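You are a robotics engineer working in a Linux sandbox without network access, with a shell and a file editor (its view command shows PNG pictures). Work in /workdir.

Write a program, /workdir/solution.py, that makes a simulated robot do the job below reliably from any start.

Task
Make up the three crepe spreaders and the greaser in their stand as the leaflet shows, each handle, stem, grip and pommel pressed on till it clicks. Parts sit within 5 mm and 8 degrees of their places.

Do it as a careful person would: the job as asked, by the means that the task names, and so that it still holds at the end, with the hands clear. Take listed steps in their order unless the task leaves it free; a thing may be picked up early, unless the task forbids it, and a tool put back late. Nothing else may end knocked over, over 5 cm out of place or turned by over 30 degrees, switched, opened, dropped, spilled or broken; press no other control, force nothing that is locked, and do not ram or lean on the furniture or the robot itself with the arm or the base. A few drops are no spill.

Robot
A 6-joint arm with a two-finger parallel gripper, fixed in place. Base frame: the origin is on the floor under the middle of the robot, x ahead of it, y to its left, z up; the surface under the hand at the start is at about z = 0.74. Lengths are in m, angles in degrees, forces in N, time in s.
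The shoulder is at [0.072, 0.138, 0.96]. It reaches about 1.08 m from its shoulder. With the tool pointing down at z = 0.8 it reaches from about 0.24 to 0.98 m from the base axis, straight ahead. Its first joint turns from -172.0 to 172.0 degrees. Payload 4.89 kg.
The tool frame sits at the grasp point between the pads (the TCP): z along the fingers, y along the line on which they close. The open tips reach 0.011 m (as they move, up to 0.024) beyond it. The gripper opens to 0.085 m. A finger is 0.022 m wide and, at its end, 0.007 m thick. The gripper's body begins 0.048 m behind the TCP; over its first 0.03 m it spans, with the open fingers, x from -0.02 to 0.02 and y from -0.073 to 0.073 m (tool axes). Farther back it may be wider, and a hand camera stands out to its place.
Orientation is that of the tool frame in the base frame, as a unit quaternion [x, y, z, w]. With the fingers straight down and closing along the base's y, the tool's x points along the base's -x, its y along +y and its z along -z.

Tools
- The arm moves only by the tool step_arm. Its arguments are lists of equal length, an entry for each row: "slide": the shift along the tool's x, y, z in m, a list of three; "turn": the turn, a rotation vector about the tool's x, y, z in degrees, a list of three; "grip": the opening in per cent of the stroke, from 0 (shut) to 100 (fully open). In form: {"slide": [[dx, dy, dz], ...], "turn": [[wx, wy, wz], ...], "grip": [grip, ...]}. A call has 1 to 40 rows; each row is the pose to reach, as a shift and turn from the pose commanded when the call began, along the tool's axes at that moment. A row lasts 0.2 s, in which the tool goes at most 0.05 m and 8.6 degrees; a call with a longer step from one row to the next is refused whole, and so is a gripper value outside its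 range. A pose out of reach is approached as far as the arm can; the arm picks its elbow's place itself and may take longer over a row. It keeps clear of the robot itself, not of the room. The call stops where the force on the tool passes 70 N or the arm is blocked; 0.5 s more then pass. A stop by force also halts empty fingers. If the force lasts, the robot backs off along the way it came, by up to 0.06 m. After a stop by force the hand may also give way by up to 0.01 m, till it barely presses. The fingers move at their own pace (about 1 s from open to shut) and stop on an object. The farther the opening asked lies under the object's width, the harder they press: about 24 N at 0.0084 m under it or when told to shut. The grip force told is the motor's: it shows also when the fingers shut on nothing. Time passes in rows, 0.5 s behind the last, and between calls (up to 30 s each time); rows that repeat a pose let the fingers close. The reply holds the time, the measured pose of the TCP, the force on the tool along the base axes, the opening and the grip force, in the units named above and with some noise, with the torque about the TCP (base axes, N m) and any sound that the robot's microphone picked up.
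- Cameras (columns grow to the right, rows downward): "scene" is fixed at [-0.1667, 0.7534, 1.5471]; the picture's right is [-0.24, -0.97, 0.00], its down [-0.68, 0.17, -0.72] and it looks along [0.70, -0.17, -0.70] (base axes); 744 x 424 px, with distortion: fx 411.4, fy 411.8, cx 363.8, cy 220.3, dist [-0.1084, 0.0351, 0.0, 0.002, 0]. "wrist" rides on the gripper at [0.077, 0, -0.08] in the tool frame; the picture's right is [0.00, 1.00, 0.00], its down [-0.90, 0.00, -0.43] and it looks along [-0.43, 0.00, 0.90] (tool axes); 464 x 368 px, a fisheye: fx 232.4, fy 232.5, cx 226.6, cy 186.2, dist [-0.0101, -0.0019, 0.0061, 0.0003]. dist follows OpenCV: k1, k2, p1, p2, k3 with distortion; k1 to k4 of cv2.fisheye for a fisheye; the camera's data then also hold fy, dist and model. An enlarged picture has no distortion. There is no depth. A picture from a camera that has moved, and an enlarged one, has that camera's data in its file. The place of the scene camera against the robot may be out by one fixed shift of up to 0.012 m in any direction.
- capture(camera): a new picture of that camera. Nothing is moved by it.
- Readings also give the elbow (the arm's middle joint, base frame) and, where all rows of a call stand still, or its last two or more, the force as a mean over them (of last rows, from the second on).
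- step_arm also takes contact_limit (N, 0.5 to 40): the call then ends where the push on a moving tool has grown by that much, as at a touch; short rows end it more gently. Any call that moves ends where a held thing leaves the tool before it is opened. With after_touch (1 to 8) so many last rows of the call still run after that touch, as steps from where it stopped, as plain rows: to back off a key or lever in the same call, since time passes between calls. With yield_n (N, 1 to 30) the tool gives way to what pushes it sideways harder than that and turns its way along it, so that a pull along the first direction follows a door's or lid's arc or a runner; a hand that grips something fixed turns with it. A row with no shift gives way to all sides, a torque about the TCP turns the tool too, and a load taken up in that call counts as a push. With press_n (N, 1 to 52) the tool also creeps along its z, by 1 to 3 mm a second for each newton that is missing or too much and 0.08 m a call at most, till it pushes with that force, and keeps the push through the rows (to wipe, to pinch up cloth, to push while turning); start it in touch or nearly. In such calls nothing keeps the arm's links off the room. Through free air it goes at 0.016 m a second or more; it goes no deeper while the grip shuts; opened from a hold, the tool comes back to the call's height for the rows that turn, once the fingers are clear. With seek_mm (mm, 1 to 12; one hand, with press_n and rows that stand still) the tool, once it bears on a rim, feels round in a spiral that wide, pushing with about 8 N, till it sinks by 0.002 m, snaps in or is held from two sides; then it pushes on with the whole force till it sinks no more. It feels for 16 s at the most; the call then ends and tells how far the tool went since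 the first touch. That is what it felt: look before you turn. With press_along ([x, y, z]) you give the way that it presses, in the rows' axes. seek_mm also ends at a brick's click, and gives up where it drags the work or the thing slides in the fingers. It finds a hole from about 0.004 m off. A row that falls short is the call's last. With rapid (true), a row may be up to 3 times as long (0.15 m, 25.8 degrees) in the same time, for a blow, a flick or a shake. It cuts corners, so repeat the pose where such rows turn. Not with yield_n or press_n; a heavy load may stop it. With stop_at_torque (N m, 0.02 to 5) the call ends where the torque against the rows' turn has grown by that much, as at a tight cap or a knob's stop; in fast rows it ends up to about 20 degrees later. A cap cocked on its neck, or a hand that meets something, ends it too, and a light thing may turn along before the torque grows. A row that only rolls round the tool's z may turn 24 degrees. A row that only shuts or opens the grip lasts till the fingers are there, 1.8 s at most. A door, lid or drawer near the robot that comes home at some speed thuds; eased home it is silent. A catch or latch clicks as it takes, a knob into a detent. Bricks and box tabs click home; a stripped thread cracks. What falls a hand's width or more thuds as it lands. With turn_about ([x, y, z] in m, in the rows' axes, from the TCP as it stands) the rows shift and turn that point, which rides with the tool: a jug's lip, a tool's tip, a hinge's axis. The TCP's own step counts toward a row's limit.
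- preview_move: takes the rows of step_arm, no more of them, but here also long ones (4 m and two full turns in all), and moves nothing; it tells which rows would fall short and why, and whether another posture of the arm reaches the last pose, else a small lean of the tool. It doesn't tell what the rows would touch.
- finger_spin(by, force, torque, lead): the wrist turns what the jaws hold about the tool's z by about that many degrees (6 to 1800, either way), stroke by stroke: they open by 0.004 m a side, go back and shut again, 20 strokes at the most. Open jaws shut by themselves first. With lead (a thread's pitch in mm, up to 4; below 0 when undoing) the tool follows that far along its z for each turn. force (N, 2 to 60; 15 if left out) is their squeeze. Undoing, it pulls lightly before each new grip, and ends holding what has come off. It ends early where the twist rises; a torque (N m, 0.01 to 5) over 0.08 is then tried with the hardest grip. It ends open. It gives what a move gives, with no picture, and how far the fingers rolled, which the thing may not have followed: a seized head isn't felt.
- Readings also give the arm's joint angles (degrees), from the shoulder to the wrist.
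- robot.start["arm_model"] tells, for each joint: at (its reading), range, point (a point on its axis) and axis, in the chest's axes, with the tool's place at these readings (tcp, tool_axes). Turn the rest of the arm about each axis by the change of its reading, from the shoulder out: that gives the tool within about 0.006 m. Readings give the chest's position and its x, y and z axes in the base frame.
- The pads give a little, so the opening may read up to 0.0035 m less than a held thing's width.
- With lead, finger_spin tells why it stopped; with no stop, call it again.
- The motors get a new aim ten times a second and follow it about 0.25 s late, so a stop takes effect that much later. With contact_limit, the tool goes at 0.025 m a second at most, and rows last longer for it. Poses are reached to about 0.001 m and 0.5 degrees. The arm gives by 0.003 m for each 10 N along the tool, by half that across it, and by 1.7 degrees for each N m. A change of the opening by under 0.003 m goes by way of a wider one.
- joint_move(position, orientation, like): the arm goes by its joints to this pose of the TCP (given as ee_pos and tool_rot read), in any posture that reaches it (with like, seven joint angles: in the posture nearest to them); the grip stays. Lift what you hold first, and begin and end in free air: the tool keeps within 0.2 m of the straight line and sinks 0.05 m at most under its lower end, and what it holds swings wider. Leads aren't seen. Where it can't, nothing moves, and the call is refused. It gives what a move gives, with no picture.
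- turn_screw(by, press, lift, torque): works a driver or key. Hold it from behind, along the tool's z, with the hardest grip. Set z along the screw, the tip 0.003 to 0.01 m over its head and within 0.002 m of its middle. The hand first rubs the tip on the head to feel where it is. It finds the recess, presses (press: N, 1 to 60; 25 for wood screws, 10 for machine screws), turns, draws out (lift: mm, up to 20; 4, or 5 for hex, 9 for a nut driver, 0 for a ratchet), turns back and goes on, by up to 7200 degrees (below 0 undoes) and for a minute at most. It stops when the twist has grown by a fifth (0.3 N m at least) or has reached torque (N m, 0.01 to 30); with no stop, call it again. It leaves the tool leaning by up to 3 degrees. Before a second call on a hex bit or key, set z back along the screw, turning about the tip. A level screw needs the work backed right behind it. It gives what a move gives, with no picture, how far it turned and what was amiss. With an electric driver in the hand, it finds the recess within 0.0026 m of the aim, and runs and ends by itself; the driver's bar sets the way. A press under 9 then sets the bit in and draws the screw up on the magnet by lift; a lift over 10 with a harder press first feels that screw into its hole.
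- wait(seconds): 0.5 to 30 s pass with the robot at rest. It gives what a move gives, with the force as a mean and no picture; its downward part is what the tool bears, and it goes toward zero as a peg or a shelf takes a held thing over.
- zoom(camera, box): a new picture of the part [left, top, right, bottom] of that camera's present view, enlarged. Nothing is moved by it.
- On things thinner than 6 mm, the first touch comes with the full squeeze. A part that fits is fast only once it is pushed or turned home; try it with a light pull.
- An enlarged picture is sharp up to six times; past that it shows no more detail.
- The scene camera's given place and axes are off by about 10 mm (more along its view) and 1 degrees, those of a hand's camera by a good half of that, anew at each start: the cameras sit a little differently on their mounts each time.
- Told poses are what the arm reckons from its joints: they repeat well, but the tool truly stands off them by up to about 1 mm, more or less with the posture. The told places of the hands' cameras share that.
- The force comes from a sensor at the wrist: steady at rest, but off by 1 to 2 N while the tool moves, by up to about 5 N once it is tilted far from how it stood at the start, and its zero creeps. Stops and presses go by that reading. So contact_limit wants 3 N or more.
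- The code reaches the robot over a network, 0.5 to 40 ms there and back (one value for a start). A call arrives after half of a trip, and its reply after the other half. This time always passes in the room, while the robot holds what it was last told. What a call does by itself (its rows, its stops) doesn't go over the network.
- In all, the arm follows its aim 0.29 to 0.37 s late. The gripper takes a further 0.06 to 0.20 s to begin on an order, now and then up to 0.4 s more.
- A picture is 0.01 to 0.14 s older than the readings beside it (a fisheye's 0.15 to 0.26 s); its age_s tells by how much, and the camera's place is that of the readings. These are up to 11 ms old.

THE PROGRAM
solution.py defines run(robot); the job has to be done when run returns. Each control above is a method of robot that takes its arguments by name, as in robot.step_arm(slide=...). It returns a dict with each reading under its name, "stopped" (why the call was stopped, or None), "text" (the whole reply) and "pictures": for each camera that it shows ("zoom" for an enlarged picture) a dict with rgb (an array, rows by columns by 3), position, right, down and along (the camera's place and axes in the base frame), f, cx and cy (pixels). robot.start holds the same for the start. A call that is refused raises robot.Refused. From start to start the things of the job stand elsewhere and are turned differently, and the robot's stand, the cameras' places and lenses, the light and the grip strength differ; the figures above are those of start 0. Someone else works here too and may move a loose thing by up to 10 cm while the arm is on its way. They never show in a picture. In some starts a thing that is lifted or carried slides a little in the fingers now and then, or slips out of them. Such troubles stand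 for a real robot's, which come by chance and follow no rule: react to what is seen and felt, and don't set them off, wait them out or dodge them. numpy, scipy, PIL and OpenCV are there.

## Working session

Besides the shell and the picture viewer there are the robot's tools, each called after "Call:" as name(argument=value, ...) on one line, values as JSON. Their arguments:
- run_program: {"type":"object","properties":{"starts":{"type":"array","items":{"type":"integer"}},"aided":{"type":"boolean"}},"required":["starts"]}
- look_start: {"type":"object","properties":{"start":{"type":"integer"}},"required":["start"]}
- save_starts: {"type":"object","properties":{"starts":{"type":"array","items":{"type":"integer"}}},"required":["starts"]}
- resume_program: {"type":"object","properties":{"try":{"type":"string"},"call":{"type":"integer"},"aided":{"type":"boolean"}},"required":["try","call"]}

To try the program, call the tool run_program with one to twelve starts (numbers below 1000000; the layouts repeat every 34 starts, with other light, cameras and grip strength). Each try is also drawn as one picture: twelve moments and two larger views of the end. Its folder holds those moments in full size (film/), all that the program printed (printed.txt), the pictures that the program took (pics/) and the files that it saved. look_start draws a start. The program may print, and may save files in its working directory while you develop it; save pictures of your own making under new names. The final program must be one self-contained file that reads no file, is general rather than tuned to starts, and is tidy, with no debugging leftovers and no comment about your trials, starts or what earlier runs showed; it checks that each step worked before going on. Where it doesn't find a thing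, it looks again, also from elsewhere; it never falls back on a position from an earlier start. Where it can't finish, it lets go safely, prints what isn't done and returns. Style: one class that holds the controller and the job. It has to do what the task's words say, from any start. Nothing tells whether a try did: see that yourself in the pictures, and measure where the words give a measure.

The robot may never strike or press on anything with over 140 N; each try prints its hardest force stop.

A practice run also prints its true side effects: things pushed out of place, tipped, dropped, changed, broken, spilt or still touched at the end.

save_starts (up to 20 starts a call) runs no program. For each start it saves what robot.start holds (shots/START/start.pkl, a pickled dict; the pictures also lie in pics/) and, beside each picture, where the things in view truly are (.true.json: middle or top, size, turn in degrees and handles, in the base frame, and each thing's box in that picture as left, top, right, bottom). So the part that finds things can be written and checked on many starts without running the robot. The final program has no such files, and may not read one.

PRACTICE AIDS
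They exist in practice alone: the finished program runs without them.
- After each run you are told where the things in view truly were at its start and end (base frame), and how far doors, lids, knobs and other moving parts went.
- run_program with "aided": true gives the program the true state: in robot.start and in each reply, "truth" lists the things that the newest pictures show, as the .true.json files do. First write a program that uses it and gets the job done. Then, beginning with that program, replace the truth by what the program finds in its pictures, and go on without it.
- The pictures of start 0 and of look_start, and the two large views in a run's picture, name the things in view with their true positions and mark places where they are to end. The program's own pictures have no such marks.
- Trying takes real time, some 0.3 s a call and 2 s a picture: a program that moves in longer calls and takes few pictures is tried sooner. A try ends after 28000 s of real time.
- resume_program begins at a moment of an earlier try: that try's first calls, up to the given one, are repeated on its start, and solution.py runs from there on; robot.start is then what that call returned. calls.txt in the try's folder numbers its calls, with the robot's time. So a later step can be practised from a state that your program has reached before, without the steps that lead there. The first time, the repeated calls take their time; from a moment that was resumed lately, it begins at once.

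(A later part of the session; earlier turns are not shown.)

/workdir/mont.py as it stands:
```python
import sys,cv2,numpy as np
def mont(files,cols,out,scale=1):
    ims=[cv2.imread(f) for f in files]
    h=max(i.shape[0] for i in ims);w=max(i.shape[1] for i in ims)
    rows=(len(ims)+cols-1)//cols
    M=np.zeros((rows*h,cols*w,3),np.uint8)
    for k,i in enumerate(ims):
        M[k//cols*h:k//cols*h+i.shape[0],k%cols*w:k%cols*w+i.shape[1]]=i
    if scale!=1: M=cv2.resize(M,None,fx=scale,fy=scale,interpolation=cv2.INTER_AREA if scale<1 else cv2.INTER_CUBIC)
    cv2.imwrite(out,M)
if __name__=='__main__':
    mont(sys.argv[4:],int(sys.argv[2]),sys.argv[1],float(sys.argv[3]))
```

```bash
cd /workdir && cat src/see.py
```

```text
    # ------------------------------------------------------------ looking

    def view_of(self, picture):
        """A picture of the hand's camera, with the corrected place of that camera and a mask of the hand."""
        rgb = picture['rgb'].astype(np.float32)
        self.T = place_of(picture) @ np.linalg.inv(self.lens)
        if self.table is None:
            self.table = table_tint(rgb)
        view = NS(told=place_of(picture), T=place_of(picture) @ self.mount, f=picture['f'], dist=None, rgb=rgb,
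                  centre=np.array([picture['cx'], picture['cy']]), table=self.table, tint=None)
        view.hand = paint(view, [carry(self.T, cloud) for cloud in hand_clouds(min(self.width, STROKE))], 2 + int(view.f / 400))
        return view

    def look(self, points, margin):
        """An enlarged picture of the hand's camera that takes in some points with a margin (m)."""
        q = carry(np.linalg.inv(self.T @ self.lens @ self.mount), np.reshape(points, (-1, 3)))
        depth = np.maximum(q[:, 2:], 0.3 * np.linalg.norm(q, axis=1)[:, None])
        low, high = ((q[:, :2] - margin) / depth).min(0), ((q[:, :2] + margin) / depth).max(0)
        spare = np.maximum(0.12 - (high - low) / 2, 0)
        low, high = np.clip(low - spare, -1.1, 0.7), np.clip(high + spare, -0.7, 1.1)
        boxes = []
        for corners in (np.array([low, high]), np.array([[low[0], high[1]], [high[0], low[1]]])):
            r = np.linalg.norm(corners, axis=1)[:, None] + 1e-9
            uv = corners / r * np.arctan(r) * self.fisheye['f'] + [self.fisheye['cx'], self.fisheye['cy']]
            boxes.append(np.clip([uv.min(0), uv.max(0)], 0, self.fisheye['rgb'].shape[1::-1]))
        box = min(boxes, key=lambda corners: np.ptp(corners, axis=0).max())
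        reply = self.robot.zoom(camera='wrist', box=[int(v) for v in box.ravel()])
        return self.view_of(reply['pictures']['zoom'])

    def azimuth(self, point):
        return np.degrees(np.arctan2(point[1] - self.arm.pivot[1], point[0] - self.arm.pivot[0]))

    def spot(self, azimuth, radius):
        return np.r_[(self.arm.pivot + turn(UP, azimuth)[:, 0] * radius)[:2], self.table_z]

    def face(self, point, distance, headings, slopes):
        """Brings the camera to look at a point from the first free one of some sides; tells whether it got there."""
        for slope in slopes:
            for heading in headings:
                R = tool_axes(heading, slope - 12)
                pose = frame(point - tool_axes(heading, slope)[:, 2] * distance - R @ self.lens[:3, 3], R)
                if self.room(pose[None], self.balls(STROKE), self.solids())[0] > 0.015 and self.travel(pose, STROKE):
                    return True
        return False

    def floor_of(self, thing):
        """The height below which a thing is sunk in what it stands in."""
        if thing.on is None or thing.kind in ('grip', 'pommel'):
            return -np.inf
        return carry(thing.on.T, UP * thing.on.height)[2] + 0.001

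    def covers(self, view, thing, T):
        """The pieces of other things that may hide a thing in a picture."""
        foot = max(self.floor_of(thing), np.concatenate(clouds_of(thing, T))[:, 2].min())
        far = np.linalg.norm(carry(T, thing.middle)[:2] - view.T[:2, 3])
        pieces = clouds_of(self.held, self.T @ self.hold) if self.held not in (None, thing) else []
        for other in self.things:
            if other.T is not None and not any(other is skip for skip in (thing, thing.on, self.held)):
                nearer = np.linalg.norm(carry(other.T, other.middle)[:2] - view.T[:2, 3]) < far + 0.005
                for cloud in clouds_of(other, floor=self.floor_of(other)):
                    if cloud[:, 2].max() > foot + 0.002 and (nearer or cloud[:, 2].min() > foot + 0.005):
                        pieces.append(cloud)
        return pieces

    def shift(self, thing, T):
        """Notes a new pose of a thing, and of all that it bears."""
        for other in self.things:
            if other.on is thing and other.T is not None and thing.T is not None:
                self.shift(other, T @ np.linalg.inv(thing.T) @ other.T)
        thing.T = T

    def examine(self, view, thing, T, reach, rise=0.0003, lean=0.2):
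        """Fits a thing that stands near T, and rates the fit."""
        covers, floor = self.covers(view, thing, T), self.floor_of(thing)
        spin = 0 if thing.bodies[0].round and lean_of(T) < 45 else np.degrees(reach / 0.07)
        about = frame(T[:3, 3]) if thing.on is not None else None
        result = fit([view], thing, T, [reach, reach, rise, lean, lean, spin], reach, covers, floor, about)
        result.fill, result.shown = agreement(view, thing, result.T, covers, floor)
        result.good = result.share > 0.55 and result.count > 40 and (result.fill > 0.3 or thing.on is not None)
        return result

    def measure(self, thing, view=None, reach=0.005, **slack):
        """Looks at a thing where it is believed to be and notes its pose; tells whether it was there."""
        view = view or self.look(np.concatenate(clouds_of(thing, floor=self.floor_of(thing))), 0.012)
        for span in (reach, 2.5 * reach):
            result = self.examine(view, thing, thing.T, span, **slack)
            if result.good:
                self.shift(thing, result.T)
                return True
        return False

    # ------------------------------------------------------------ finding things

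    def guess_stand(self):
        """Where the fixed camera sees the stand, or None."""
        picture = self.robot.capture(camera='scene')['pictures']['scene']
        rgb = picture['rgb'].astype(np.float32)
        view = NS(T=place_of(picture), f=picture['f'], centre=np.array([picture['cx'], picture['cy']]), rgb=rgb,
                  dist=picture['dist'], table=table_tint(rgb), hand=np.zeros(rgb.shape[:2], np.uint8), tint=None)
        T = spot_stand(view, self.arm.pivot, 1.1, self.table_z) if view.table is not None else None
        return None if T is None else T[:3, 3]

    def find_stand(self):
        guesses = [self.guess_stand()] + [self.spot(azimuth, 0.65) for azimuth in (0, 30, -30, 60, -60, 90, -90)]
        for point in guesses:
            if point is None or not self.face(point, 0.52, [self.azimuth(point)], (15, 25, 35)):
                continue
            view = self.look(point, 0.3)
            T = spot_stand(view, point, 0.3, self.table_z) if view.table is not None else None
            if T is not None:
                angles = yaw_of(T) + np.add.outer([0, 180], np.arange(-12, 13, 3)).ravel()
                T = match_stand(view, T[:3, 3], 0.04, self.table_z, angles)
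            if T is not None:
                self.shift(self.stand, T)
                if self.measure(self.stand, self.look(carry(T, self.stand.bodies[0].cloud), 0.02), rise=0.02, lean=2):
                    T = self.stand.T
                    self.shift(self.stand, frame([*T[:2, 3], self.table_z], turn(UP, yaw_of(T))))
                    return
        raise RuntimeError('the stand was not found')

    def find_leaflet(self):
        """Finds the leaflet, which is the one tall thing in the hand's way."""
        for side in (0, 25, -25):
            azimuth = self.azimuth(self.stand.T[:3, 3]) + side
            point = self.spot(azimuth, 0.98) + UP * 0.08
            if not self.face(point, 0.72, [azimuth], (48, 40)):
                continue
            view = self.look(point, 0.45)
            T = match_leaflet(view, point, 0.4, self.table_z, azimuth)
            if T is not None:
                results = [fit([view], self.leaflet, T @ frame([shift, 0, 0]), [0.02, 0.02, 0.01, 1, 1, 5], 0.02)
                           for shift in (0, -0.04, 0.04, -0.08, 0.08)]
                best = max(results, key=lambda result: result.share)
                if best.share > 0.6:
                    self.leaflet.T = frame([*best.T[:2, 3], self.table_z], turn(UP, yaw_of(best.T)))
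                    return
        raise RuntimeError('the leaflet was not found')

    def calibrate(self):
        """Finds how the hand's camera really sits, from views of the stand from all round."""
        stand, sights = self.stand, []
        centre = carry(stand.T, UP * STAND_TOP)
        sides = [(0, 38, 0.36), (75, 30, 0.34), (140, 12, 0.3), (0, 12, 0.46), (-140, 12, 0.3), (-75, 30, 0.34),
                 (0, 12, 0.31), (40, 20, 0.4), (-40, 20, 0.4), (100, 12, 0.33), (-100, 12, 0.33)]
        for heading, slope, far in sides:
            if len(sights) == 7:
                break
            if not self.face(centre, far, self.azimuth(centre) + heading * np.array([1, 0.85]), (slope, slope - 8)):
                continue
            view = self.look(carry(stand.T, stand.bodies[0].cloud), 0.02)
            T = match_stand(view, centre, 0.05, self.table_z, yaw_of(stand.T) + np.arange(-4, 5, 2))
            result = fit([view], stand, T, [0.01, 0.01, 0.02, 2, 2, 3], 0.008) if T is not None else None
            if result and result.share > 0.55:
                found = edges(view, stand, result.T, 0.001, view.hand)
                sights.append((view, carry(np.linalg.inv(result.T), found.points[found.good]),
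                               found.at[found.good], found.normals[found.good]))
        if len(sights) < 4:
            raise RuntimeError('the stand was not seen well enough to gauge the camera')

        def poses(x):
            return nudged(np.eye(4), x[:6], np.zeros(3)), nudged(stand.T, np.r_[x[6:9], 0, 0, x[9]], stand.T[:3, 3])

        def misfit(x):
            mount, T = poses(x)
            errors = [x / [0.02, 0.02, 0.02, 0.03, 0.03, 0.03, 0.1, 0.1, 0.001, 0.3]]
            for view, points, at, normals in sights:
                view.T = view.told @ mount
                errors.append(((project(view, carry(T, points)) - at) * normals).sum(1))
            return np.concatenate(errors)

        x = least_squares(misfit, np.zeros(10), loss='soft_l1', f_scale=0.5, x_scale=1e-3).x
        self.mount, stand.T = poses(x)
        self.table_z = stand.T[2, 3]

    def loose(self):
        """The things that stand free on the table, or have yet to be found."""
        return [thing for thing in [self.rack] + self.parts if thing.on is None and thing is not self.held]

    def forget(self, thing):
        thing.last_seen = carry(thing.T, thing.middle)
        for other in self.things:
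            if other.on is thing:
                self.forget(other)
                if thing is self.rack:
                    self.unread.append(other)
        thing.T, thing.on, thing.home = None, None, False

    def strange(self, view, colour):
        """Marks the colour wherever no known thing accounts for it."""
        known = [cloud for thing in self.things if thing.T is not None and thing is not self.held
                 and thing is not self.stand for cloud in clouds_of(thing)]
        return colour_map(view, colour) * (1 - (paint(view, known, 2) | view.hand))

    def notice(self, view):
        """Brings what is known of the loose things in line with a wide picture."""
        for thing in self.loose():
            if thing.T is not None:
                fill, shown = agreement(view, thing, thing.T, self.covers(view, thing, thing.T))
                if shown > 0.6 and fill < 0.25:
                    self.forget(thing)
        known = paint(view, [cloud for thing in self.things if thing.T is not None and thing is not self.leaflet
                             for cloud in clouds_of(thing)], 2)
        backdrop = np.maximum(colour_map(view, 'table'), known)
        for colour in ('rack', 'wood', 'red', 'green', 'blue', 'black', 'pale'):
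            if colour == 'wood' and self.rack.T is not None and self.unread:
                continue
            for blob in blobs(self.strange(view, colour) > 0.5):
                rows, columns = np.nonzero(blob.mask)
                points = np.array([ground(view, (u, v), self.table_z + 0.018) for u in (columns.min(), columns.max())
                                   for v in (rows.min(), rows.max())])
                size = np.sqrt(blob.area) * np.linalg.norm(points.mean(0) - view.T[:3, 3]) / view.f
                wanted = [thing for thing in self.loose() if thing.colour == colour and 0.6 < size / size_of(thing) < 3.5]
                border = (cv2.dilate(blob.mask.astype(np.uint8), np.ones((13, 13))) > blob.mask) & (view.hand == 0)
                if not wanted or backdrop[border].mean() < 0.5 or self.strange(view, colour)[blob.mask].mean() < 0.4:
                    continue
                if wanted[0].bodies[0].round and colour != 'wood':
                    T = frame(ground(view, blob.middle, self.table_z + wanted[0].middle[2]) - wanted[0].middle)
                    if agreement(view, wanted[0], T)[0] < (0.3 if wanted[0].T is None else 0.5):
                        continue
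                cut = blob.mask[[0, -1]].any() or blob.mask[:, [0, -1]].any()
                self.identify(self.look(points, 0.1 if cut else 0.025), wanted, points)

    def identify(self, view, wanted, points):
        """Finds out which of the wanted things a patch of colour between some points is, and how they stand."""
        centre, radius = points.mean(0), np.ptp(points[:, :2], axis=0).max() / 2
        wanted = list(wanted)
        while wanted:
            results = []
            for thing in wanted:
                for T in self.guesses(view, thing, centre, radius):
                    result = self.examine(view, thing, T, 0.006)
                    if result.share > 0.72 and result.fill > 0.5 and result.shown > 0.7:
                        results.append((result.share + result.fill, thing, result.T))
            if not results:
                return
            _, thing, T = max(results, key=lambda result: result[0])
            self.shift(thing, T)
            wanted = [other for other in wanted if other is not thing]

    def guesses(self, view, thing, centre, radius):
        """Poses worth trying for a thing that may lie near centre."""
        image = self.strange(view, thing.colour)
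        if thing.kind == 'rack':
            image = np.maximum(image, self.strange(view, 'steel'))
        if thing.kind in ('bar', 'rack'):
            T = match_box(view, image, thing, centre, radius, self.table_z)
            return [] if T is None else [T]
        if thing.kind in ('handle', 'stem'):
            return []
        patches = sorted(blobs(cv2.morphologyEx(image, cv2.MORPH_CLOSE, np.ones((5, 5))) > 0.5), key=lambda blob: -blob.area)
        return [frame(ground(view, blob.middle, self.table_z + thing.middle[2]) - thing.middle) for blob in patches[:1]]

    def read_rack(self):
        """Looks at the rack from the side to tell which handle stands in which hole."""
        rack = self.rack
        racked = self.unread
        handles = [part for part in racked if part.kind == 'handle']
        centre = carry(rack.T, UP * 0.07)
        sides = sorted(yaw_of(rack.T) + np.array([90, -90, 60, -60, 120, -120]),
                       key=lambda heading: abs(wrap(heading - self.azimuth(centre))))
        if not self.face(centre, 0.42, sides, (45, 35, 25)):
            return
        view = self.look(carry(rack.T, np.r_[rack.bodies[0].cloud, [UP * 0.2]]), 0.02)
        self.measure(rack, view, 0.003)
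        layouts = []
        for T in (rack.T, rack.T @ frame(R=turn(UP, 180))):
            for holes in permutations(RACK_HOLES, len(handles)):
                places = [(part, T @ frame([x, 0, RACK_FLOOR])) for part, x in zip(handles, holes)]
                places += [(part, T @ frame([RACK_STEM, 0, RACK_STEM_FLOOR])) for part in racked if part.kind == 'stem']
                floor = T[2, 3] + rack.height
                layouts.append((sum(agreement(view, part, at, (), floor)[0] for part, at in places), T, places))
        _, rack.T, places = max(layouts, key=lambda layout: layout[0])
        for part, T in places:
            part.T, part.on = T, rack
        self.unread = [part for part, _ in places if not self.measure(part, view, 0.002, lean=3)]
        for part in self.unread:
            part.T = part.on = None

    def survey(self, wanted, near=None):
        """Looks over the table, from other sides too, till the wanted things are found."""
        middle = self.azimuth(self.stand.T[:3, 3])
        spots = [self.spot(middle + side, radius) for side, radius in
                 ((30, 0.58), (28, 0.86), (0, 0.86), (-28, 0.86), (-30, 0.58), (0, 0.45))]
        sights = [(spot, turned) for turned in (0, 70, -70) for spot in spots]
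        if near is not None:
            sights = [(np.r_[near[:2], self.table_z], turned) for turned in (0, 60)] + sights
        for point, turned in sights:
            if all(thing.T is not None for thing in wanted):
                return
            if self.face(point, 0.5, self.azimuth(point) + turned * np.array([1, 0.5]), (15, 25, 35, 5)):
                view = self.look(point, 0.28)
                self.overviews = self.overviews[-7:] + [view]
                self.notice(view)
                if self.rack.T is not None and self.unread:
                    self.read_rack()
        missing = [thing.name for thing in wanted if thing.T is None]
        if missing:
            raise RuntimeError('not found: ' + ', '.join(missing))
```

```bash
cd /workdir && cat src/job1.py dev.py lg.sh tmp/off.py
```

```text
    # ------------------------------------------------------------ picking and placing

    def free_spots(self, part):
        """Places on the table, nearest to a part first, where there is room to set it down."""
        middle = self.azimuth(self.stand.T[:3, 3])
        spots = np.array([self.spot(middle + side, radius) for side in range(-45, 46, 5)
                          for radius in np.arange(0.45, 0.86, 0.05)])
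        span = np.linalg.norm(part.bodies[0].cloud[:, :2], axis=1).max() + 0.035
        around = spots[:, None] + turn(UP, np.arange(0, 360, 30))[:, :, 0] * span
        seen = np.max([sample(colour_map(view, 'table'), project(view, around)) for view in self.overviews], 0)
        others = [solid for thing in self.things if thing.T is not None and thing is not part
                  for solid in solids_of(thing, thing.T)]
        spots = spots[(seen.min(1) > 0.5) & (gap_to(others, spots[:, None], span) > 0.01)]
        return spots[np.argsort(np.linalg.norm(spots - part.T[:3, 3], axis=1))]

    def choose_move(self, part):
        """How to take a part to its seat; or, where no one grasp serves, to a spot from which one does."""
        seat = self.seat_of(part)
        for self.daring in (0.0, 0.002):
            plan = self.plan_move(part, part.T, seat)
            if plan:
                return plan, None
            for spot in self.free_spots(part)[:40:4]:
                goal = frame(spot, turn(UP, self.azimuth(spot)))
                plan = self.plan_move(part, goal, seat) and self.plan_move(part, part.T, goal)
                if plan:
                    return plan, goal
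        raise RuntimeError(f'no grasp reaches the {part.name}')

    def pick(self, part, pose):
        """Grips a part from the tool pose given and lifts it; tells whether it is held."""
        opening = part.width + FINGER_GAP
        if not self.travel(raised(pose, HOVER), opening):
            return False
        believed = part.T
        self.notice(self.look(carry(part.T, part.middle), 0.13))
        if part.T is None:
            return False
        if not (self.measure(part, reach=0.002, lean=5) if part.on else self.measure(part)):
            self.forget(part.on if part.on is self.rack else part)
            return False
        moved = part.T @ np.linalg.inv(believed) @ pose
        balls = hand_balls(opening, tip_reach(part.width))
        way = np.stack([raised(moved, HOVER * share) for share in np.linspace(0, 1, 5)])
        if apart(pose, moved)[0] > 0.015 or self.room(way, balls, self.solids(), False).min() < -self.daring - 0.002:
            return False
        self.settle(raised(moved, HOVER), 0.0015)
        self.slide(moved, 0.005, contact_limit=5)
        if apart(self.T, moved)[0] < 0.004:
            self.settle(moved, 0.0007)
            self.fingers(0.046 if part.kind == 'puck' else 0.0)
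            if least_width(part) < self.width < part.width + 0.003:
                self.held, self.hold, part.on = part, np.linalg.inv(self.T) @ part.T, None
                self.slide(raised(self.T, HOVER), 0.01, rest=1)
                return not self.lost_hold()
            self.fingers(opening)
        self.slide(raised(moved, HOVER), 0.01)
        return False

    def gauge_hold(self, view=None):
        """Sees how the part sits in the fingers now; tells whether that could be seen."""
        part, T = self.held, self.T @ self.hold
        view = view or self.look(np.concatenate(clouds_of(part, T)), 0.012)
        pads = self.T @ frame([0, 0, tip_reach(part.width) - PAD_DEPTH])
        floor = self.floor_of(part)
        for reach, swing in ((0.002, 2), (0.006, 6), (0.015, 15)):
            result = fit([view], part, T, [reach, 0.0005, reach, 0.5, swing, 0.5], reach, (), floor, pads)
            if result.share > 0.7 and result.count > 30:
                self.hold = np.linalg.inv(self.T) @ result.T
                part.T = result.T
                return True
        return False

    def put_pose(self, goal):
        """The tool pose that brings the held part to a goal, or None."""
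        part = self.held
        return self.stance(part, goal, np.linalg.inv(self.hold), self.solids() + solids_of(part, goal))[0]

    def aim(self, near, goal):
        """The tool pose close to near that brings the held part exactly to the goal."""
        spin = yaw_of(np.linalg.inv(goal) @ near @ self.hold)
        spin = 180 * round(spin / 180) if self.held.kind == 'bar' else spin
        return goal @ frame(R=turn(UP, spin)) @ np.linalg.inv(self.hold)

    def viewpoint(self, put):
        """A pose over the seat from which the held part hides the least of the place where it goes in."""
        part = self.held
        mouth = carry(self.seat_of(part), mouth_of(part))
        view = NS(T=self.lens @ self.mount, f=200, centre=np.array([220, 220]), dist=None, rgb=np.zeros((440, 440)))
        clear = 1 - paint(view, hand_clouds(part.width) + clouds_of(part, self.hold), 2)
        ahead, aside = np.cross(put[:3, 1], UP), put[:3, 1]
        shifts = np.array([ahead * a + aside * b + UP * (part.depth + c) for a in (0, -0.02, 0.02, -0.04, 0.04)
                           for b in (0, -0.03, 0.03) for c in (0.02, 0.035, 0.05)])
        poses = np.stack([frame(shift) @ put for shift in shifts])
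        shown = np.array([sample(clear, project(view, carry(np.linalg.inv(pose), mouth))).mean() for pose in poses])
        balls, solids = self.balls(), self.solids()
        free = np.minimum(self.room(poses, balls, solids), self.room(np.stack(
            [frame(shift * [0.5, 0.5, 1]) @ put for shift in shifts]), balls, solids)) > 0.004
        cost = np.linalg.norm(shifts - shifts[0], axis=1) * 5 - shown
        return poses[np.where(free, cost, np.inf).argmin()]

    def release(self):
        part = self.held
        part.T = self.T @ self.hold
        self.fingers(part.width + FINGER_GAP)
        self.held = None
        self.slide(raised(self.T, HOVER), 0.01, rest=1)

    def insert(self, part):
        """Takes the held part to its seat and presses it home; tells whether it got there."""
        for attempt in range(5):
            put = self.put_pose(self.seat_of(part))
            if put is None or not self.travel(self.viewpoint(put)):
                return False
            self.gauge_hold()
            if not self.measure_base(part):
                continue
            goal = self.aim(put, self.seat_of(part))
            if apart(put, goal)[0] > 0.012:
                continue
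            self.slide(raised(goal, self.T[2, 3] - goal[2, 3]), 0.015)
            self.settle(raised(goal, part.depth + 0.003))
            if self.press(part, goal):
                return True
            if self.lost_hold():
                return False
            self.slide(raised(goal, part.depth + 0.02), 0.005)
        return False

    def measure_base(self, part):
        base = part.base
        if base is self.stand:
            view = self.look(carry(self.seat_of(part), mouth_of(part)), 0.04)
            return self.measure(base, view, 0.003)
        if base.kind == 'handle':
            view = self.look(carry(base.T, UP * [[base.height], [base.height - 0.05]]), 0.02)
            return self.measure(base, view, 0.001, lean=2)
        return self.measure(base, reach=0.002, lean=0.5)

    def press(self, part, goal):
        """Lowers the part into its seat, and pushes ever harder till it clicks; tells whether it is home."""
        clicks = self.clicks
        for force in (4, 10, 20, 28) if part.clicks else (4, 4):
            self.slide(raised(goal, -0.002 - force / 1500), 0.0015, contact_limit=force)
            short = self.T[2, 3] - goal[2, 3]
            if self.width < least_width(part) or (force >= 10 and short > part.depth - 0.004):
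                return False
            if self.clicks > clicks if part.clicks else short < 0.002:
                break
        if part.clicks:
            return self.clicks > clicks and short < 0.004
        return short < 0.003

    def confirm(self, part):
        """Checks by eye that a part has stayed in its seat."""
        seat = self.seat_of(part)
        part.T, part.on = seat, part.base
        if part.clicks:
            seen = self.measure(part, reach=0.001 if part.kind == 'handle' else 0.002, lean=2)
        else:
            seen = self.measure(part, reach=0.002, rise=0.003, lean=3)
        part.home = seen and apart(seat, part.T)[0] < 0.004 and lean_of(part.T) < 4
        if not seen:
            self.forget(part)
        return part.home

    def set_down(self, goal):
        """Stands the held part on the table."""
        put = self.put_pose(goal)
        if put is None or not self.travel(raised(put, HOVER)):
            return False
        self.gauge_hold()
        put = self.aim(put, goal)
        self.settle(raised(put, 0.01), 0.002)
        self.slide(raised(put, -0.004), 0.0015, contact_limit=4)
        if self.lost_hold():
            return False
        part = self.held
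        self.release()
        part.T = goal
        return True

    def put_aside(self):
        """Frees the hand of a part that it cannot seat as it holds it."""
        for spot in self.free_spots(self.held)[:40:4]:
            if self.held is None or self.set_down(frame(spot, turn(UP, self.azimuth(spot)))):
                return
        raise RuntimeError('there is no place to set a part down')

    def install(self, part):
        for _ in range(10):
            self.survey([part], part.last_seen)
            plan, spot = self.choose_move(part)
            if not self.pick(part, plan.pick):
                continue
            self.gauge_hold()
            if spot is not None:
                self.set_down(spot)
            elif self.insert(part):
                self.release()
                if self.confirm(part):
                    return
            if self.held is not None:
                self.put_aside()
        raise RuntimeError(f'the {part.name} would not go into its place')

    # ------------------------------------------------------------ the job

    def explore(self):
        self.find_stand()
        self.find_leaflet()
        self.unexplored[0][1][2] = 0.2
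        self.calibrate()
        self.survey(self.things)
        self.unexplored = []

    def withdraw(self):
        """Takes the hand well away from the work."""
        point = self.spot(self.azimuth(self.T[:3, 3]), 0.55)
        self.face(point, 0.55, [self.azimuth(point)], (15, 25))

    def run(self):
        try:
            self.explore()
            for part in self.parts:
                self.install(part)
        except (RuntimeError, self.robot.Refused) as trouble:
            print(f'Stopped: {trouble}.')
        self.withdraw()
        undone = [part.name for part in self.parts if not part.home]
        print('Not in place: ' + ', '.join(undone) + '.' if undone else 'The spreaders and the greaser are made up.')


def run(robot):
    Job(robot).run()


# ================================================================ DEV ONLY
import time as _time, pickle as _pickle, os as _os, traceback as _tb
np.set_printoptions(precision=2, suppress=True, linewidth=200)
_D = NS(n=0, views=[], job=None, truth={}, t0=_time.time(), fits=0)
def _pose(T): return f'{np.round(T[:3,3]*1e3,1)} y{yaw_of(T):.1f} l{lean_of(T):.1f}'
def _log(*a): print(f'[{getattr(_D,"time",0):.0f}s c{getattr(_D,"calls",0)}]', *a)
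_note = Job.note
def _note2(self, reply):
    _D.time = reply.get('time', 0)
    for t in reply.get('truth') or []: _D.truth[t['name'].replace('spreader ', '')] = t
    r = _note(self, reply)
    if reply.get('stopped') or reply.get('heard'):
        _log('   ', _pose(self.T), 'F', reply['wrist_force'], 'w', reply['grip_width'], (reply.get('stopped') or '')[:70], reply.get('heard') or '')
    return r
Job.note = _note2
_view_of = Job.view_of
def _view_of2(self, picture):
    v = _view_of(self, picture); _D.n += 1; v.n = _D.n; v.marks = []
    _flush(); _D.views.append(v)
    _os.makedirs('v', exist_ok=True)
    _pickle.dump(dict(picture={k: x for k, x in picture.items()}, T=self.T, width=self.width, mount=self.mount, table=self.table, table_z=self.table_z,
                      held=self.held and self.held.name, hold=self.hold, things={t.name: (t.T, t.on and t.on.name, t.home) for t in self.things}), open(f'v/{v.n:03d}.pkl', 'wb'))
    return v
Job.view_of = _view_of2
def _flush(keep=3):
    while len(_D.views) > keep:
        v = _D.views.pop(0)
        im = np.ascontiguousarray(v.rgb.astype(np.uint8)[..., ::-1])
        cs, _ = cv2.findContours(v.hand.copy(), cv2.RETR_LIST, cv2.CHAIN_APPROX_NONE); cv2.drawContours(im, cs, -1, (255, 0, 255), 1)
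        for k, (pts, text, share) in enumerate(v.marks[-6:]):
            for u in pts[::2]:
                if abs(u).max() < 2000: cv2.circle(im, (int(round(u[0])), int(round(u[1]))), 0, (0, 255, 0) if share > 0.55 else (0, 0, 255), 2)
            cv2.putText(im, text, (3, 30 + 14 * k), 0, 0.45, (255, 255, 0), 1)
        cv2.putText(im, str(v.n), (3, 14), 0, 0.5, (0, 255, 255), 2)
        cv2.imwrite(f'v/{v.n:03d}.jpg', im)
_fit = fit
def fit(views, thing, T, slack, reach, covers=(), floor=-np.inf, about=None):
    r = _fit(views, thing, T, slack, reach, covers, floor, about)
    v = views[0]
    if hasattr(v, 'marks'):
        e = edges(v, thing, r.T, 0.0007, v.hand | paint(v, covers, 3), floor)
        v.marks.append((project(v, e.points), f'{thing.name} {r.share:.2f}/{r.count}', r.share))
        c = carry(r.T, thing.middle); t = _D.truth.get({'rack': 'drilled block'}.get(thing.name, thing.name))
        _log(f'  v{v.n} fit {thing.name} {r.share:.2f}/{r.count} {_pose(r.T)} d{(c-carry(T,thing.middle))*1e3} a{apart(T,r.T)[1]:.1f}', f'err{(c-t["centre"])*1e3}' if t else '')
    return r
def _wrap(name, show=None):
    f = getattr(Job, name, None)
    if f is None: return
    def g(self, *a, **k):
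        t = _time.process_time(); r = f(self, *a, **k)
        _log(name, *[x.name for x in a if hasattr(x, 'name')], show(self, r, a) if show else (r if isinstance(r, (bool, np.bool_, str)) else ''), f'cpu{_time.process_time()-t:.1f}')
        return r
    setattr(Job, name, g)
_wrap('calibrate', lambda s, r, a: f'{s.mount[:3,3]*1e3} {Rot.from_matrix(s.mount[:3,:3]).as_rotvec(degrees=True)} stand {_pose(s.stand.T)}')
_wrap('survey', lambda s, r, a: '\n' + '\n'.join(f'      {t.name} {t.T is not None and _pose(t.T)}' for t in s.things) if len(a[0]) > 5 else '')
_wrap('plan_move', lambda s, r, a: r and f'cost {r.cost:.1f} pick {_pose(r.pick)} put {_pose(r.put)}')
_wrap('press', lambda s, r, a: f'{r} off {(s.T[:3,3]-a[1][:3,3])*1e3}')
_wrap('gauge_hold', lambda s, r, a: f'{r} hold {s.hold[:3,3]*1e3} axis {s.hold[:3,2]*57.3}')
for _n in ('measure_base', 'put_aside', 'install', 'find_stand', 'find_leaflet', 'read_rack', 'forget', 'pick', 'place', 'insert', 'set_down', 'confirm', 'fetch'): _wrap(_n)
PATIENCE = 90
_install = Job.install
def _install2(self, part):
    _D.mark = _D.time; _install(self, part); _D.mark = 1e9
Job.install = _install2
_route = Job.route
def _route2(self, goal, opening=None):
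    r = _route(self, goal, opening)
    if r is None: _log('NO ROUTE', _pose(self.T), '->', _pose(goal))
    return r
Job.route = _route2
_examine = Job.examine
def _examine2(self, view, thing, *a, **k):
    r = _examine(self, view, thing, *a, **k); print(f'          fill {r.fill:.2f} shown {r.shown:.2f} good {r.good}'); return r
Job.examine = _examine2
class _Spy:
    def __init__(s, r): s.r = r; s.start = r.start; s.Refused = r.Refused
    def __getattr__(s, name):
        def call(**k):
            if getattr(_D, 'time', 0) - getattr(_D, 'mark', 1e9) > PATIENCE: raise Exception('DEV patience')
            reply = getattr(s.r, name)(**k); _D.calls = getattr(_D, 'calls', 0) + 1
            for t in reply.get('truth') or []: _D.truth[t['name'].replace('spreader ', '')] = t
            return reply
        return call
_run = run
def run(robot):
    try: _run(_Spy(robot))
    except Exception: _tb.print_exc(file=__import__('sys').stdout)
    _flush(0); _log('real', round(_time.time() - _D.t0), 'cpu', round(_time.process_time()), 'views', _D.n)
#!/bin/bash
# lg.sh run start from_time to_time
f=$(ls -d /workdir/runs/$(printf %03d $1)_start$2)/printed.txt
grep -E "^\[|^[A-Z]" $f | grep -vE "\] (survey|measure_base|install|insert) .*(True|  )cpu" | sed -e 's/stopped in row \([0-9]*\): the force on the tool changed.*aske*/TOUCH r\1/' -e 's/ cpu[0-9.]*$//' -e 's/  */ /g' | awk -v a=${3:-0} -v b=${4:-99999} '{ if (match($0,/^\[[0-9]+s/)) t=substr($0,2,RLENGTH-2)+0; if (t>=a && t<=b) print }' | cut -c1-150
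import pickle,json,time,sys,glob
exec(open('/workdir/clean.py').read())
np.set_printoptions(precision=2,suppress=True,linewidth=200)
def P(T): return f'{np.round(T[:3,3]*1e3,1)} y{yaw_of(T):.1f} l{lean_of(T):.1f}'
def load(run,n):
    d=pickle.load(open(glob.glob(f'/workdir/runs/{run:03d}_*/v/{n:03d}.pkl')[0],'rb'))
    j=Job(NS(start=pickle.load(open('/workdir/shots/0/start.pkl','rb'))))
    j.T,j.width,j.mount,j.table,j.table_z,j.hold=d['T'],d['width'],d['mount'],d['table'],d['table_z'],d['hold']
    j.by={t.name:t for t in j.things}; j.held=j.by.get(d['held']); j.unexplored=[]; j.opening=j.width
    for k,(T,on,home) in d['things'].items(): t=j.by[k]; t.T,t.on,t.home=T,j.by.get(on),home
    return j,j.view_of(d['picture'])
def draw(v,thing,T,covers=(),floor=-np.inf,reach=0.002,scale=2):
    im=cv2.resize(v.rgb.astype(np.uint8)[...,::-1],None,fx=scale,fy=scale,interpolation=cv2.INTER_CUBIC)
    e=edges(v,thing,T,reach,v.hand|paint(v,covers,3),floor)
    for u in project(v,e.points): cv2.circle(im,tuple(int(x) for x in (u+0.5)*scale),1,(0,255,0),-1)
    for u in e.at[e.good]: cv2.circle(im,tuple(int(x) for x in (u+0.5)*scale),1,(0,0,255),-1)
    return im
```

View /workdir/start0/pics/000_scene.png

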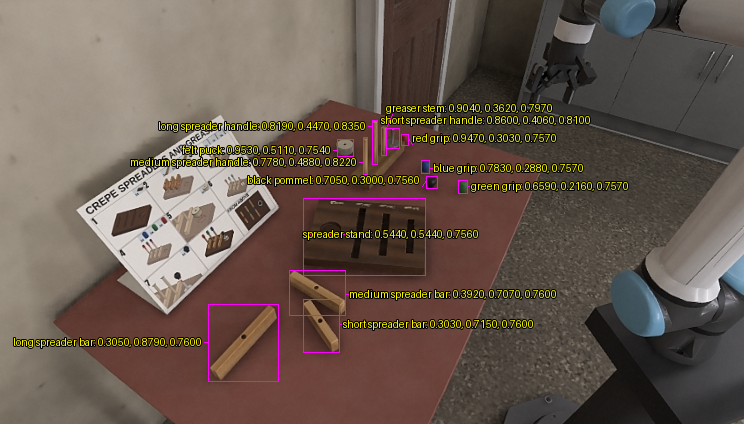

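```bash
cd /workdir && ls runs && for d in runs/010*; do echo $d; ls $d; ls $d/v | wc -l; done; ./lg.sh 10 0 | grep -nE "handle|gauge|press" | head -120
```

```text
001_start0
003_start0
004_start0
005_start0
006_start14
007_start0
008_start0
009_start0
010_start0
010_start2
010_start3
runs/010_start0
calls.txt
film
film.png
pics
printed.txt
solution.py
v
148
runs/010_start2
calls.txt
film
film.png
pics
printed.txt
solution.py
v
220
runs/010_start3
calls.txt
film
film.png
pics
printed.txt
solution.py
v
238
35:[71s c44] v29 fit long handle 1.00/137 [819.8 446.6 747.6] y-45.0 l0.1 d[-0.04 0.28 0. ] a0.0 err[ 0.82 -0.29 -0.42]
36:[71s c44] v29 fit medium handle 1.00/115 [778.7 487.7 747.5] y-45.0 l0.0 d[ 0.23 -0.07 -0.01] a0.0 err[ 0.64 -0.24 0.03]
37:[71s c44] v29 fit short handle 1.00/83 [860.8 405.4 747.6] y-45.0 l0.1 d[ 0.12 -0.13 0. ] a0.1 err[ 0.81 -0.49 -0.37]
47:[94s c58] gauge_hold True hold [-1.08 -0.38 45.45] axis [ -0.02 0.24 -57.3 ]
49:[103s c61] gauge_hold True hold [-1.11 -0.46 45.63] axis [ 0.09 0.26 -57.3 ]
53:[114s c68] press long bar True off [ 0.33 -0.22 0.56]
62:[127s c78] gauge_hold True hold [ 0.3 -0.55 45.87] axis [ -0.4 0.26 -57.3 ]
64:[132s c80] gauge_hold True hold [ 0.35 -0.6 45.75] axis [ -0.46 0.29 -57.3 ]
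68:[141s c87] press medium bar True off [ 0.33 -0.24 0.95]
77:[156s c99] gauge_hold True hold [ 0.47 -0.4 45.76] axis [ 0.03 -0.09 -57.3 ]
79:[161s c101] gauge_hold True hold [ 0.64 -0.44 45.31] axis [ -0.4 0.04 -57.3 ]
83:[171s c108] press short bar True off [-0.79 -0.07 0.76]
88:[174s c111] plan_move long handle cost 0.3 pick [819.8 446.8 919.6] y-157.5 l179.9 put [547.3 566.4 952.2] y-141.1 l180.0
89:[178s c114] v51 fit long handle 0.99/193 [818.8 446.2 747.8] y-45.0 l0.3 d[-0.64 -0.32 0.21] a0.3 err[ 0.18 -0.61 -0.21]
90:[185s c118] pick long handle True
91:[185s c119] v52 fit long handle 0.81/127 [820.2 446.9 797.5] y-45.0 l0.2 d[0.04 0.14 0.27] a0.5 err[ 0.92 -1.07 0.46]
92:[185s c119] gauge_hold True hold [ -0.66 -0.27 171.56] axis [ 0.45 -0.02 -57.3 ]
93:[191s c121] v53 fit long handle 0.83/127 [562. 578.1 815.4] y-28.5 l0.2 d[ 0. -0.26 0.19] a0.2 err[ 0.26 -1.09 0.44]
94:[191s c121] gauge_hold True hold [ -0.58 -0.32 171.22] axis [ 0.57 0.02 -57.3 ]
96:[191s c122] measure_base long handle True
100:[204s c130] press long handle True off [ 0.37 -0.7 -7.07]
101:[204s c130] insert long handle True
102:[208s c133] v55 fit long handle 0.99/207 [547.2 565.4 780.1] y159.0 l0.3 d[ 0.31 -0.25 0.09] a0.3 err[ 0.63 -0.65 0.14]
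103:[208s c133] confirm long handle True
105:[208s c133] plan_move medium handle cost 0.3 pick [778.6 487.8 894.5] y-157.5 l180.0 put [522.9 503.8 927.4] y-141.2 l180.0
106:[212s c136] v57 fit medium handle 0.96/188 [777.2 487.3 747.7] y-45.0 l0.5 d[-0.78 -0.2 0.21] a0.5 err[-0.14 -0.44 0.23]
107:[218s c139] pick medium handle True
108:[218s c140] v58 fit medium handle 0.83/126 [778.8 487.4 797.6] y-45.0 l0.3 d[ 0.16 -0.26 0.3 ] a0.8 err[ 0.42 -0.6 0.14]
109:[218s c140] gauge_hold True hold [ -0.42 -0.58 146.88] axis [ 0.53 0.15 -57.3 ]
110:[221s c142] v59 fit medium handle 0.58/126 [539. 515.7 815.8] y-28.9 l0.2 d[-0.13 -0.18 0.22] a0.2 err[ 0.81 -1.26 0.34]
111:[221s c142] v59 fit medium handle 0.60/126 [538.9 515.6 816.5] y-28.9 l0.2 d[-0.32 -0.29 0.91] a0.2 err[ 0.62 -1.37 1.03]
112:[221s c142] v59 fit medium handle 0.69/138 [541. 517. 807.6] y-28.9 l2.1 d[-0.3 -0.32 -8.07] a2.2 err[ 0.65 -1.4 -7.95]
113:[221s c142] gauge_hold False hold [ -0.42 -0.58 146.88] axis [ 0.53 0.15 -57.3 ]
115:[221s c143] measure_base medium handle True
119:[232s c149] press medium handle True off [ 0.03 0.28 -6.84]
120:[232s c149] insert medium handle True
121:[236s c152] v61 fit medium handle 0.88/206 [522.4 503.6 780.3] y158.9 l0.2 d[-0.43 0.08 0.07] a0.2 err[ 0.73 -0.33 0.83]
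122:[236s c152] confirm medium handle True
124:[236s c152] plan_move short handle cost 1.0 pick [859.5 405.2 869.5] y-165.0 l172.1 put [496.1 440.7 902.3] y-149.1 l172.0
125:[241s c155] v63 fit short handle 1.00/183 [859.9 405. 747.8] y-45.0 l0.5 d[-0.42 -0.28 0.18] a0.4 err[ 0.39 -0.78 -0.2 ]
126:[249s c160] pick short handle True
127:[249s c161] v64 fit short handle 0.84/128 [860.5 405.7 797.4] y-45.0 l0.7 d[-0.63 -0.74 0.34] a1.2 err[-0.12 -0.64 0.44]
128:[249s c161] gauge_hold True hold [ 13.96 0.02 120.75] axis [ -6.62 -0.02 -56.92]
129:[253s c163] v65 fit short handle 0.65/128 [514.8 451.1 813.7] y-29.2 l0.1 d[-0.08 0.16 0.07] a0.1 err[-0.28 -1.03 0.72]
130:[253s c163] v65 fit short handle 0.65/127 [514.7 451. 813.9] y-29.2 l0.1 d[-0.1 0.15 0.27] a0.1 err[-0.3 -1.04 0.92]
131:[253s c163] v65 fit short handle 0.75/139 [517.8 452.5 805.5] y-29.2 l3.0 d[ 0.11 0.25 -8.25] a3.0 err[-0.09 -0.93 -7.6 ]
132:[253s c163] gauge_hold True hold [ 11.64 -0.28 129.07] axis [ -3.67 0.14 -57.18]
134:[253s c164] measure_base short handle True
137:[269s c173] press short handle False off [ 0.11 0.65 -20.39]
138:[273s c176] v67 fit short handle 0.51/148 [513.2 450.3 813.2] y-28.7 l0.7 d[-1.02 -0.51 -0.63] a0.6 err[ -2.25 -2.21 -33.77]
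139:[273s c176] v67 fit short handle 0.66/137 [521.6 455.2 819.2] y-28.9 l7.3 d[-0.06 0. 4.87] a7.4 err[ -1.29 -1.69 -28.27]
140:[273s c176] v67 fit short handle 0.67/132 [520. 454.3 824.3] y-28.9 l7.6 d[-1.98 -1.07 9.9 ] a7.7 err[ -3.21 -2.77 -23.24]
141:[273s c176] gauge_hold False hold [ 11.64 -0.28 129.07] axis [ -3.67 0.14 -57.18]
143:[273s c177] measure_base short handle True
144:[286s c186] press short handle False off [ 0.04 0.21 -19.85]
145:[290s c189] v69 fit short handle 0.47/146 [513.4 450.7 814.6] y-28.7 l0.5 d[-0.8 -0.66 -0.29] a1.0 err[ -2.35 -1.82 -33.36]
146:[290s c189] v69 fit short handle 0.54/136 [522.9 456.3 817.2] y-28.9 l7.7 d[1.11 0.41 1.68] a7.2 err[ -0.44 -0.74 -31.4 ]
147:[290s c189] v69 fit short handle 0.67/135 [521.8 455.8 820.8] y-29.1 l9.9 d[-1.99 -1.33 4.96] a9.4 err[ -3.54 -2.48 -28.12]
148:[290s c189] gauge_hold False hold [ 11.64 -0.28 129.07] axis [ -3.67 0.14 -57.18]
150:[290s c190] measure_base short handle True
151:[303s c199] press short handle False off [ -0.04 0.13 -19.86]
152:[307s c202] v71 fit short handle 0.47/147 [514.2 450.4 814. ] y-28.7 l0.6 d[-0.38 -0.47 0.07] a0.9 err[ -1.53 -2.09 -33. ]
153:[307s c202] v71 fit short handle 0.60/138 [522.9 455.6 817.2] y-29.0 l8.1 d[0.45 0.01 2.69] a7.7 err[ -0.7 -1.62 -30.38]
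154:[307s c202] v71 fit short handle 0.64/135 [523.4 455.9 817.3] y-29.1 l9.6 d[-0.47 -0.53 2.54] a9.2 err[ -1.62 -2.15 -30.52]
155:[307s c202] gauge_hold False hold [ 11.64 -0.28 129.07] axis [ -3.67 0.14 -57.18]
157:[307s c203] measure_base short handle True
158:[321s c212] press short handle False off [ -0.3 0.85 -19.98]
159:[325s c215] v73 fit short handle 0.49/147 [513. 450.8 813.4] y-28.7 l0.5 d[-0.64 -0.72 -0.47] a0.7 err[ -2.45 -1.89 -33.62]
160:[325s c215] v73 fit short handle 0.56/135 [522.2 456.1 816.8] y-28.9 l7.2 d[1.3 0.35 2.5 ] a7.1 err[ -0.5 -0.82 -30.65]
161:[325s c215] v73 fit short handle 0.71/136 [519.9 455. 823.9] y-29.0 l9.1 d[-2.68 -1.95 9.28] a9.0 err[ -4.49 -3.12 -23.88]
162:[325s c215] gauge_hold True hold [ 4.65 -0.65 119.35] axis [ 5.38 0.36 -57.05]
164:[325s c216] measure_base short handle True
165:[325s c216] insert short handle False
```

```bash
cd /workdir && d=runs/010_start0/v && python mont.py tmp/m.png 3 1.2 $d/052.jpg $d/053.jpg $d/059.jpg $d/064.jpg $d/065.jpg $d/067.jpg
```

```text
(no output)
```

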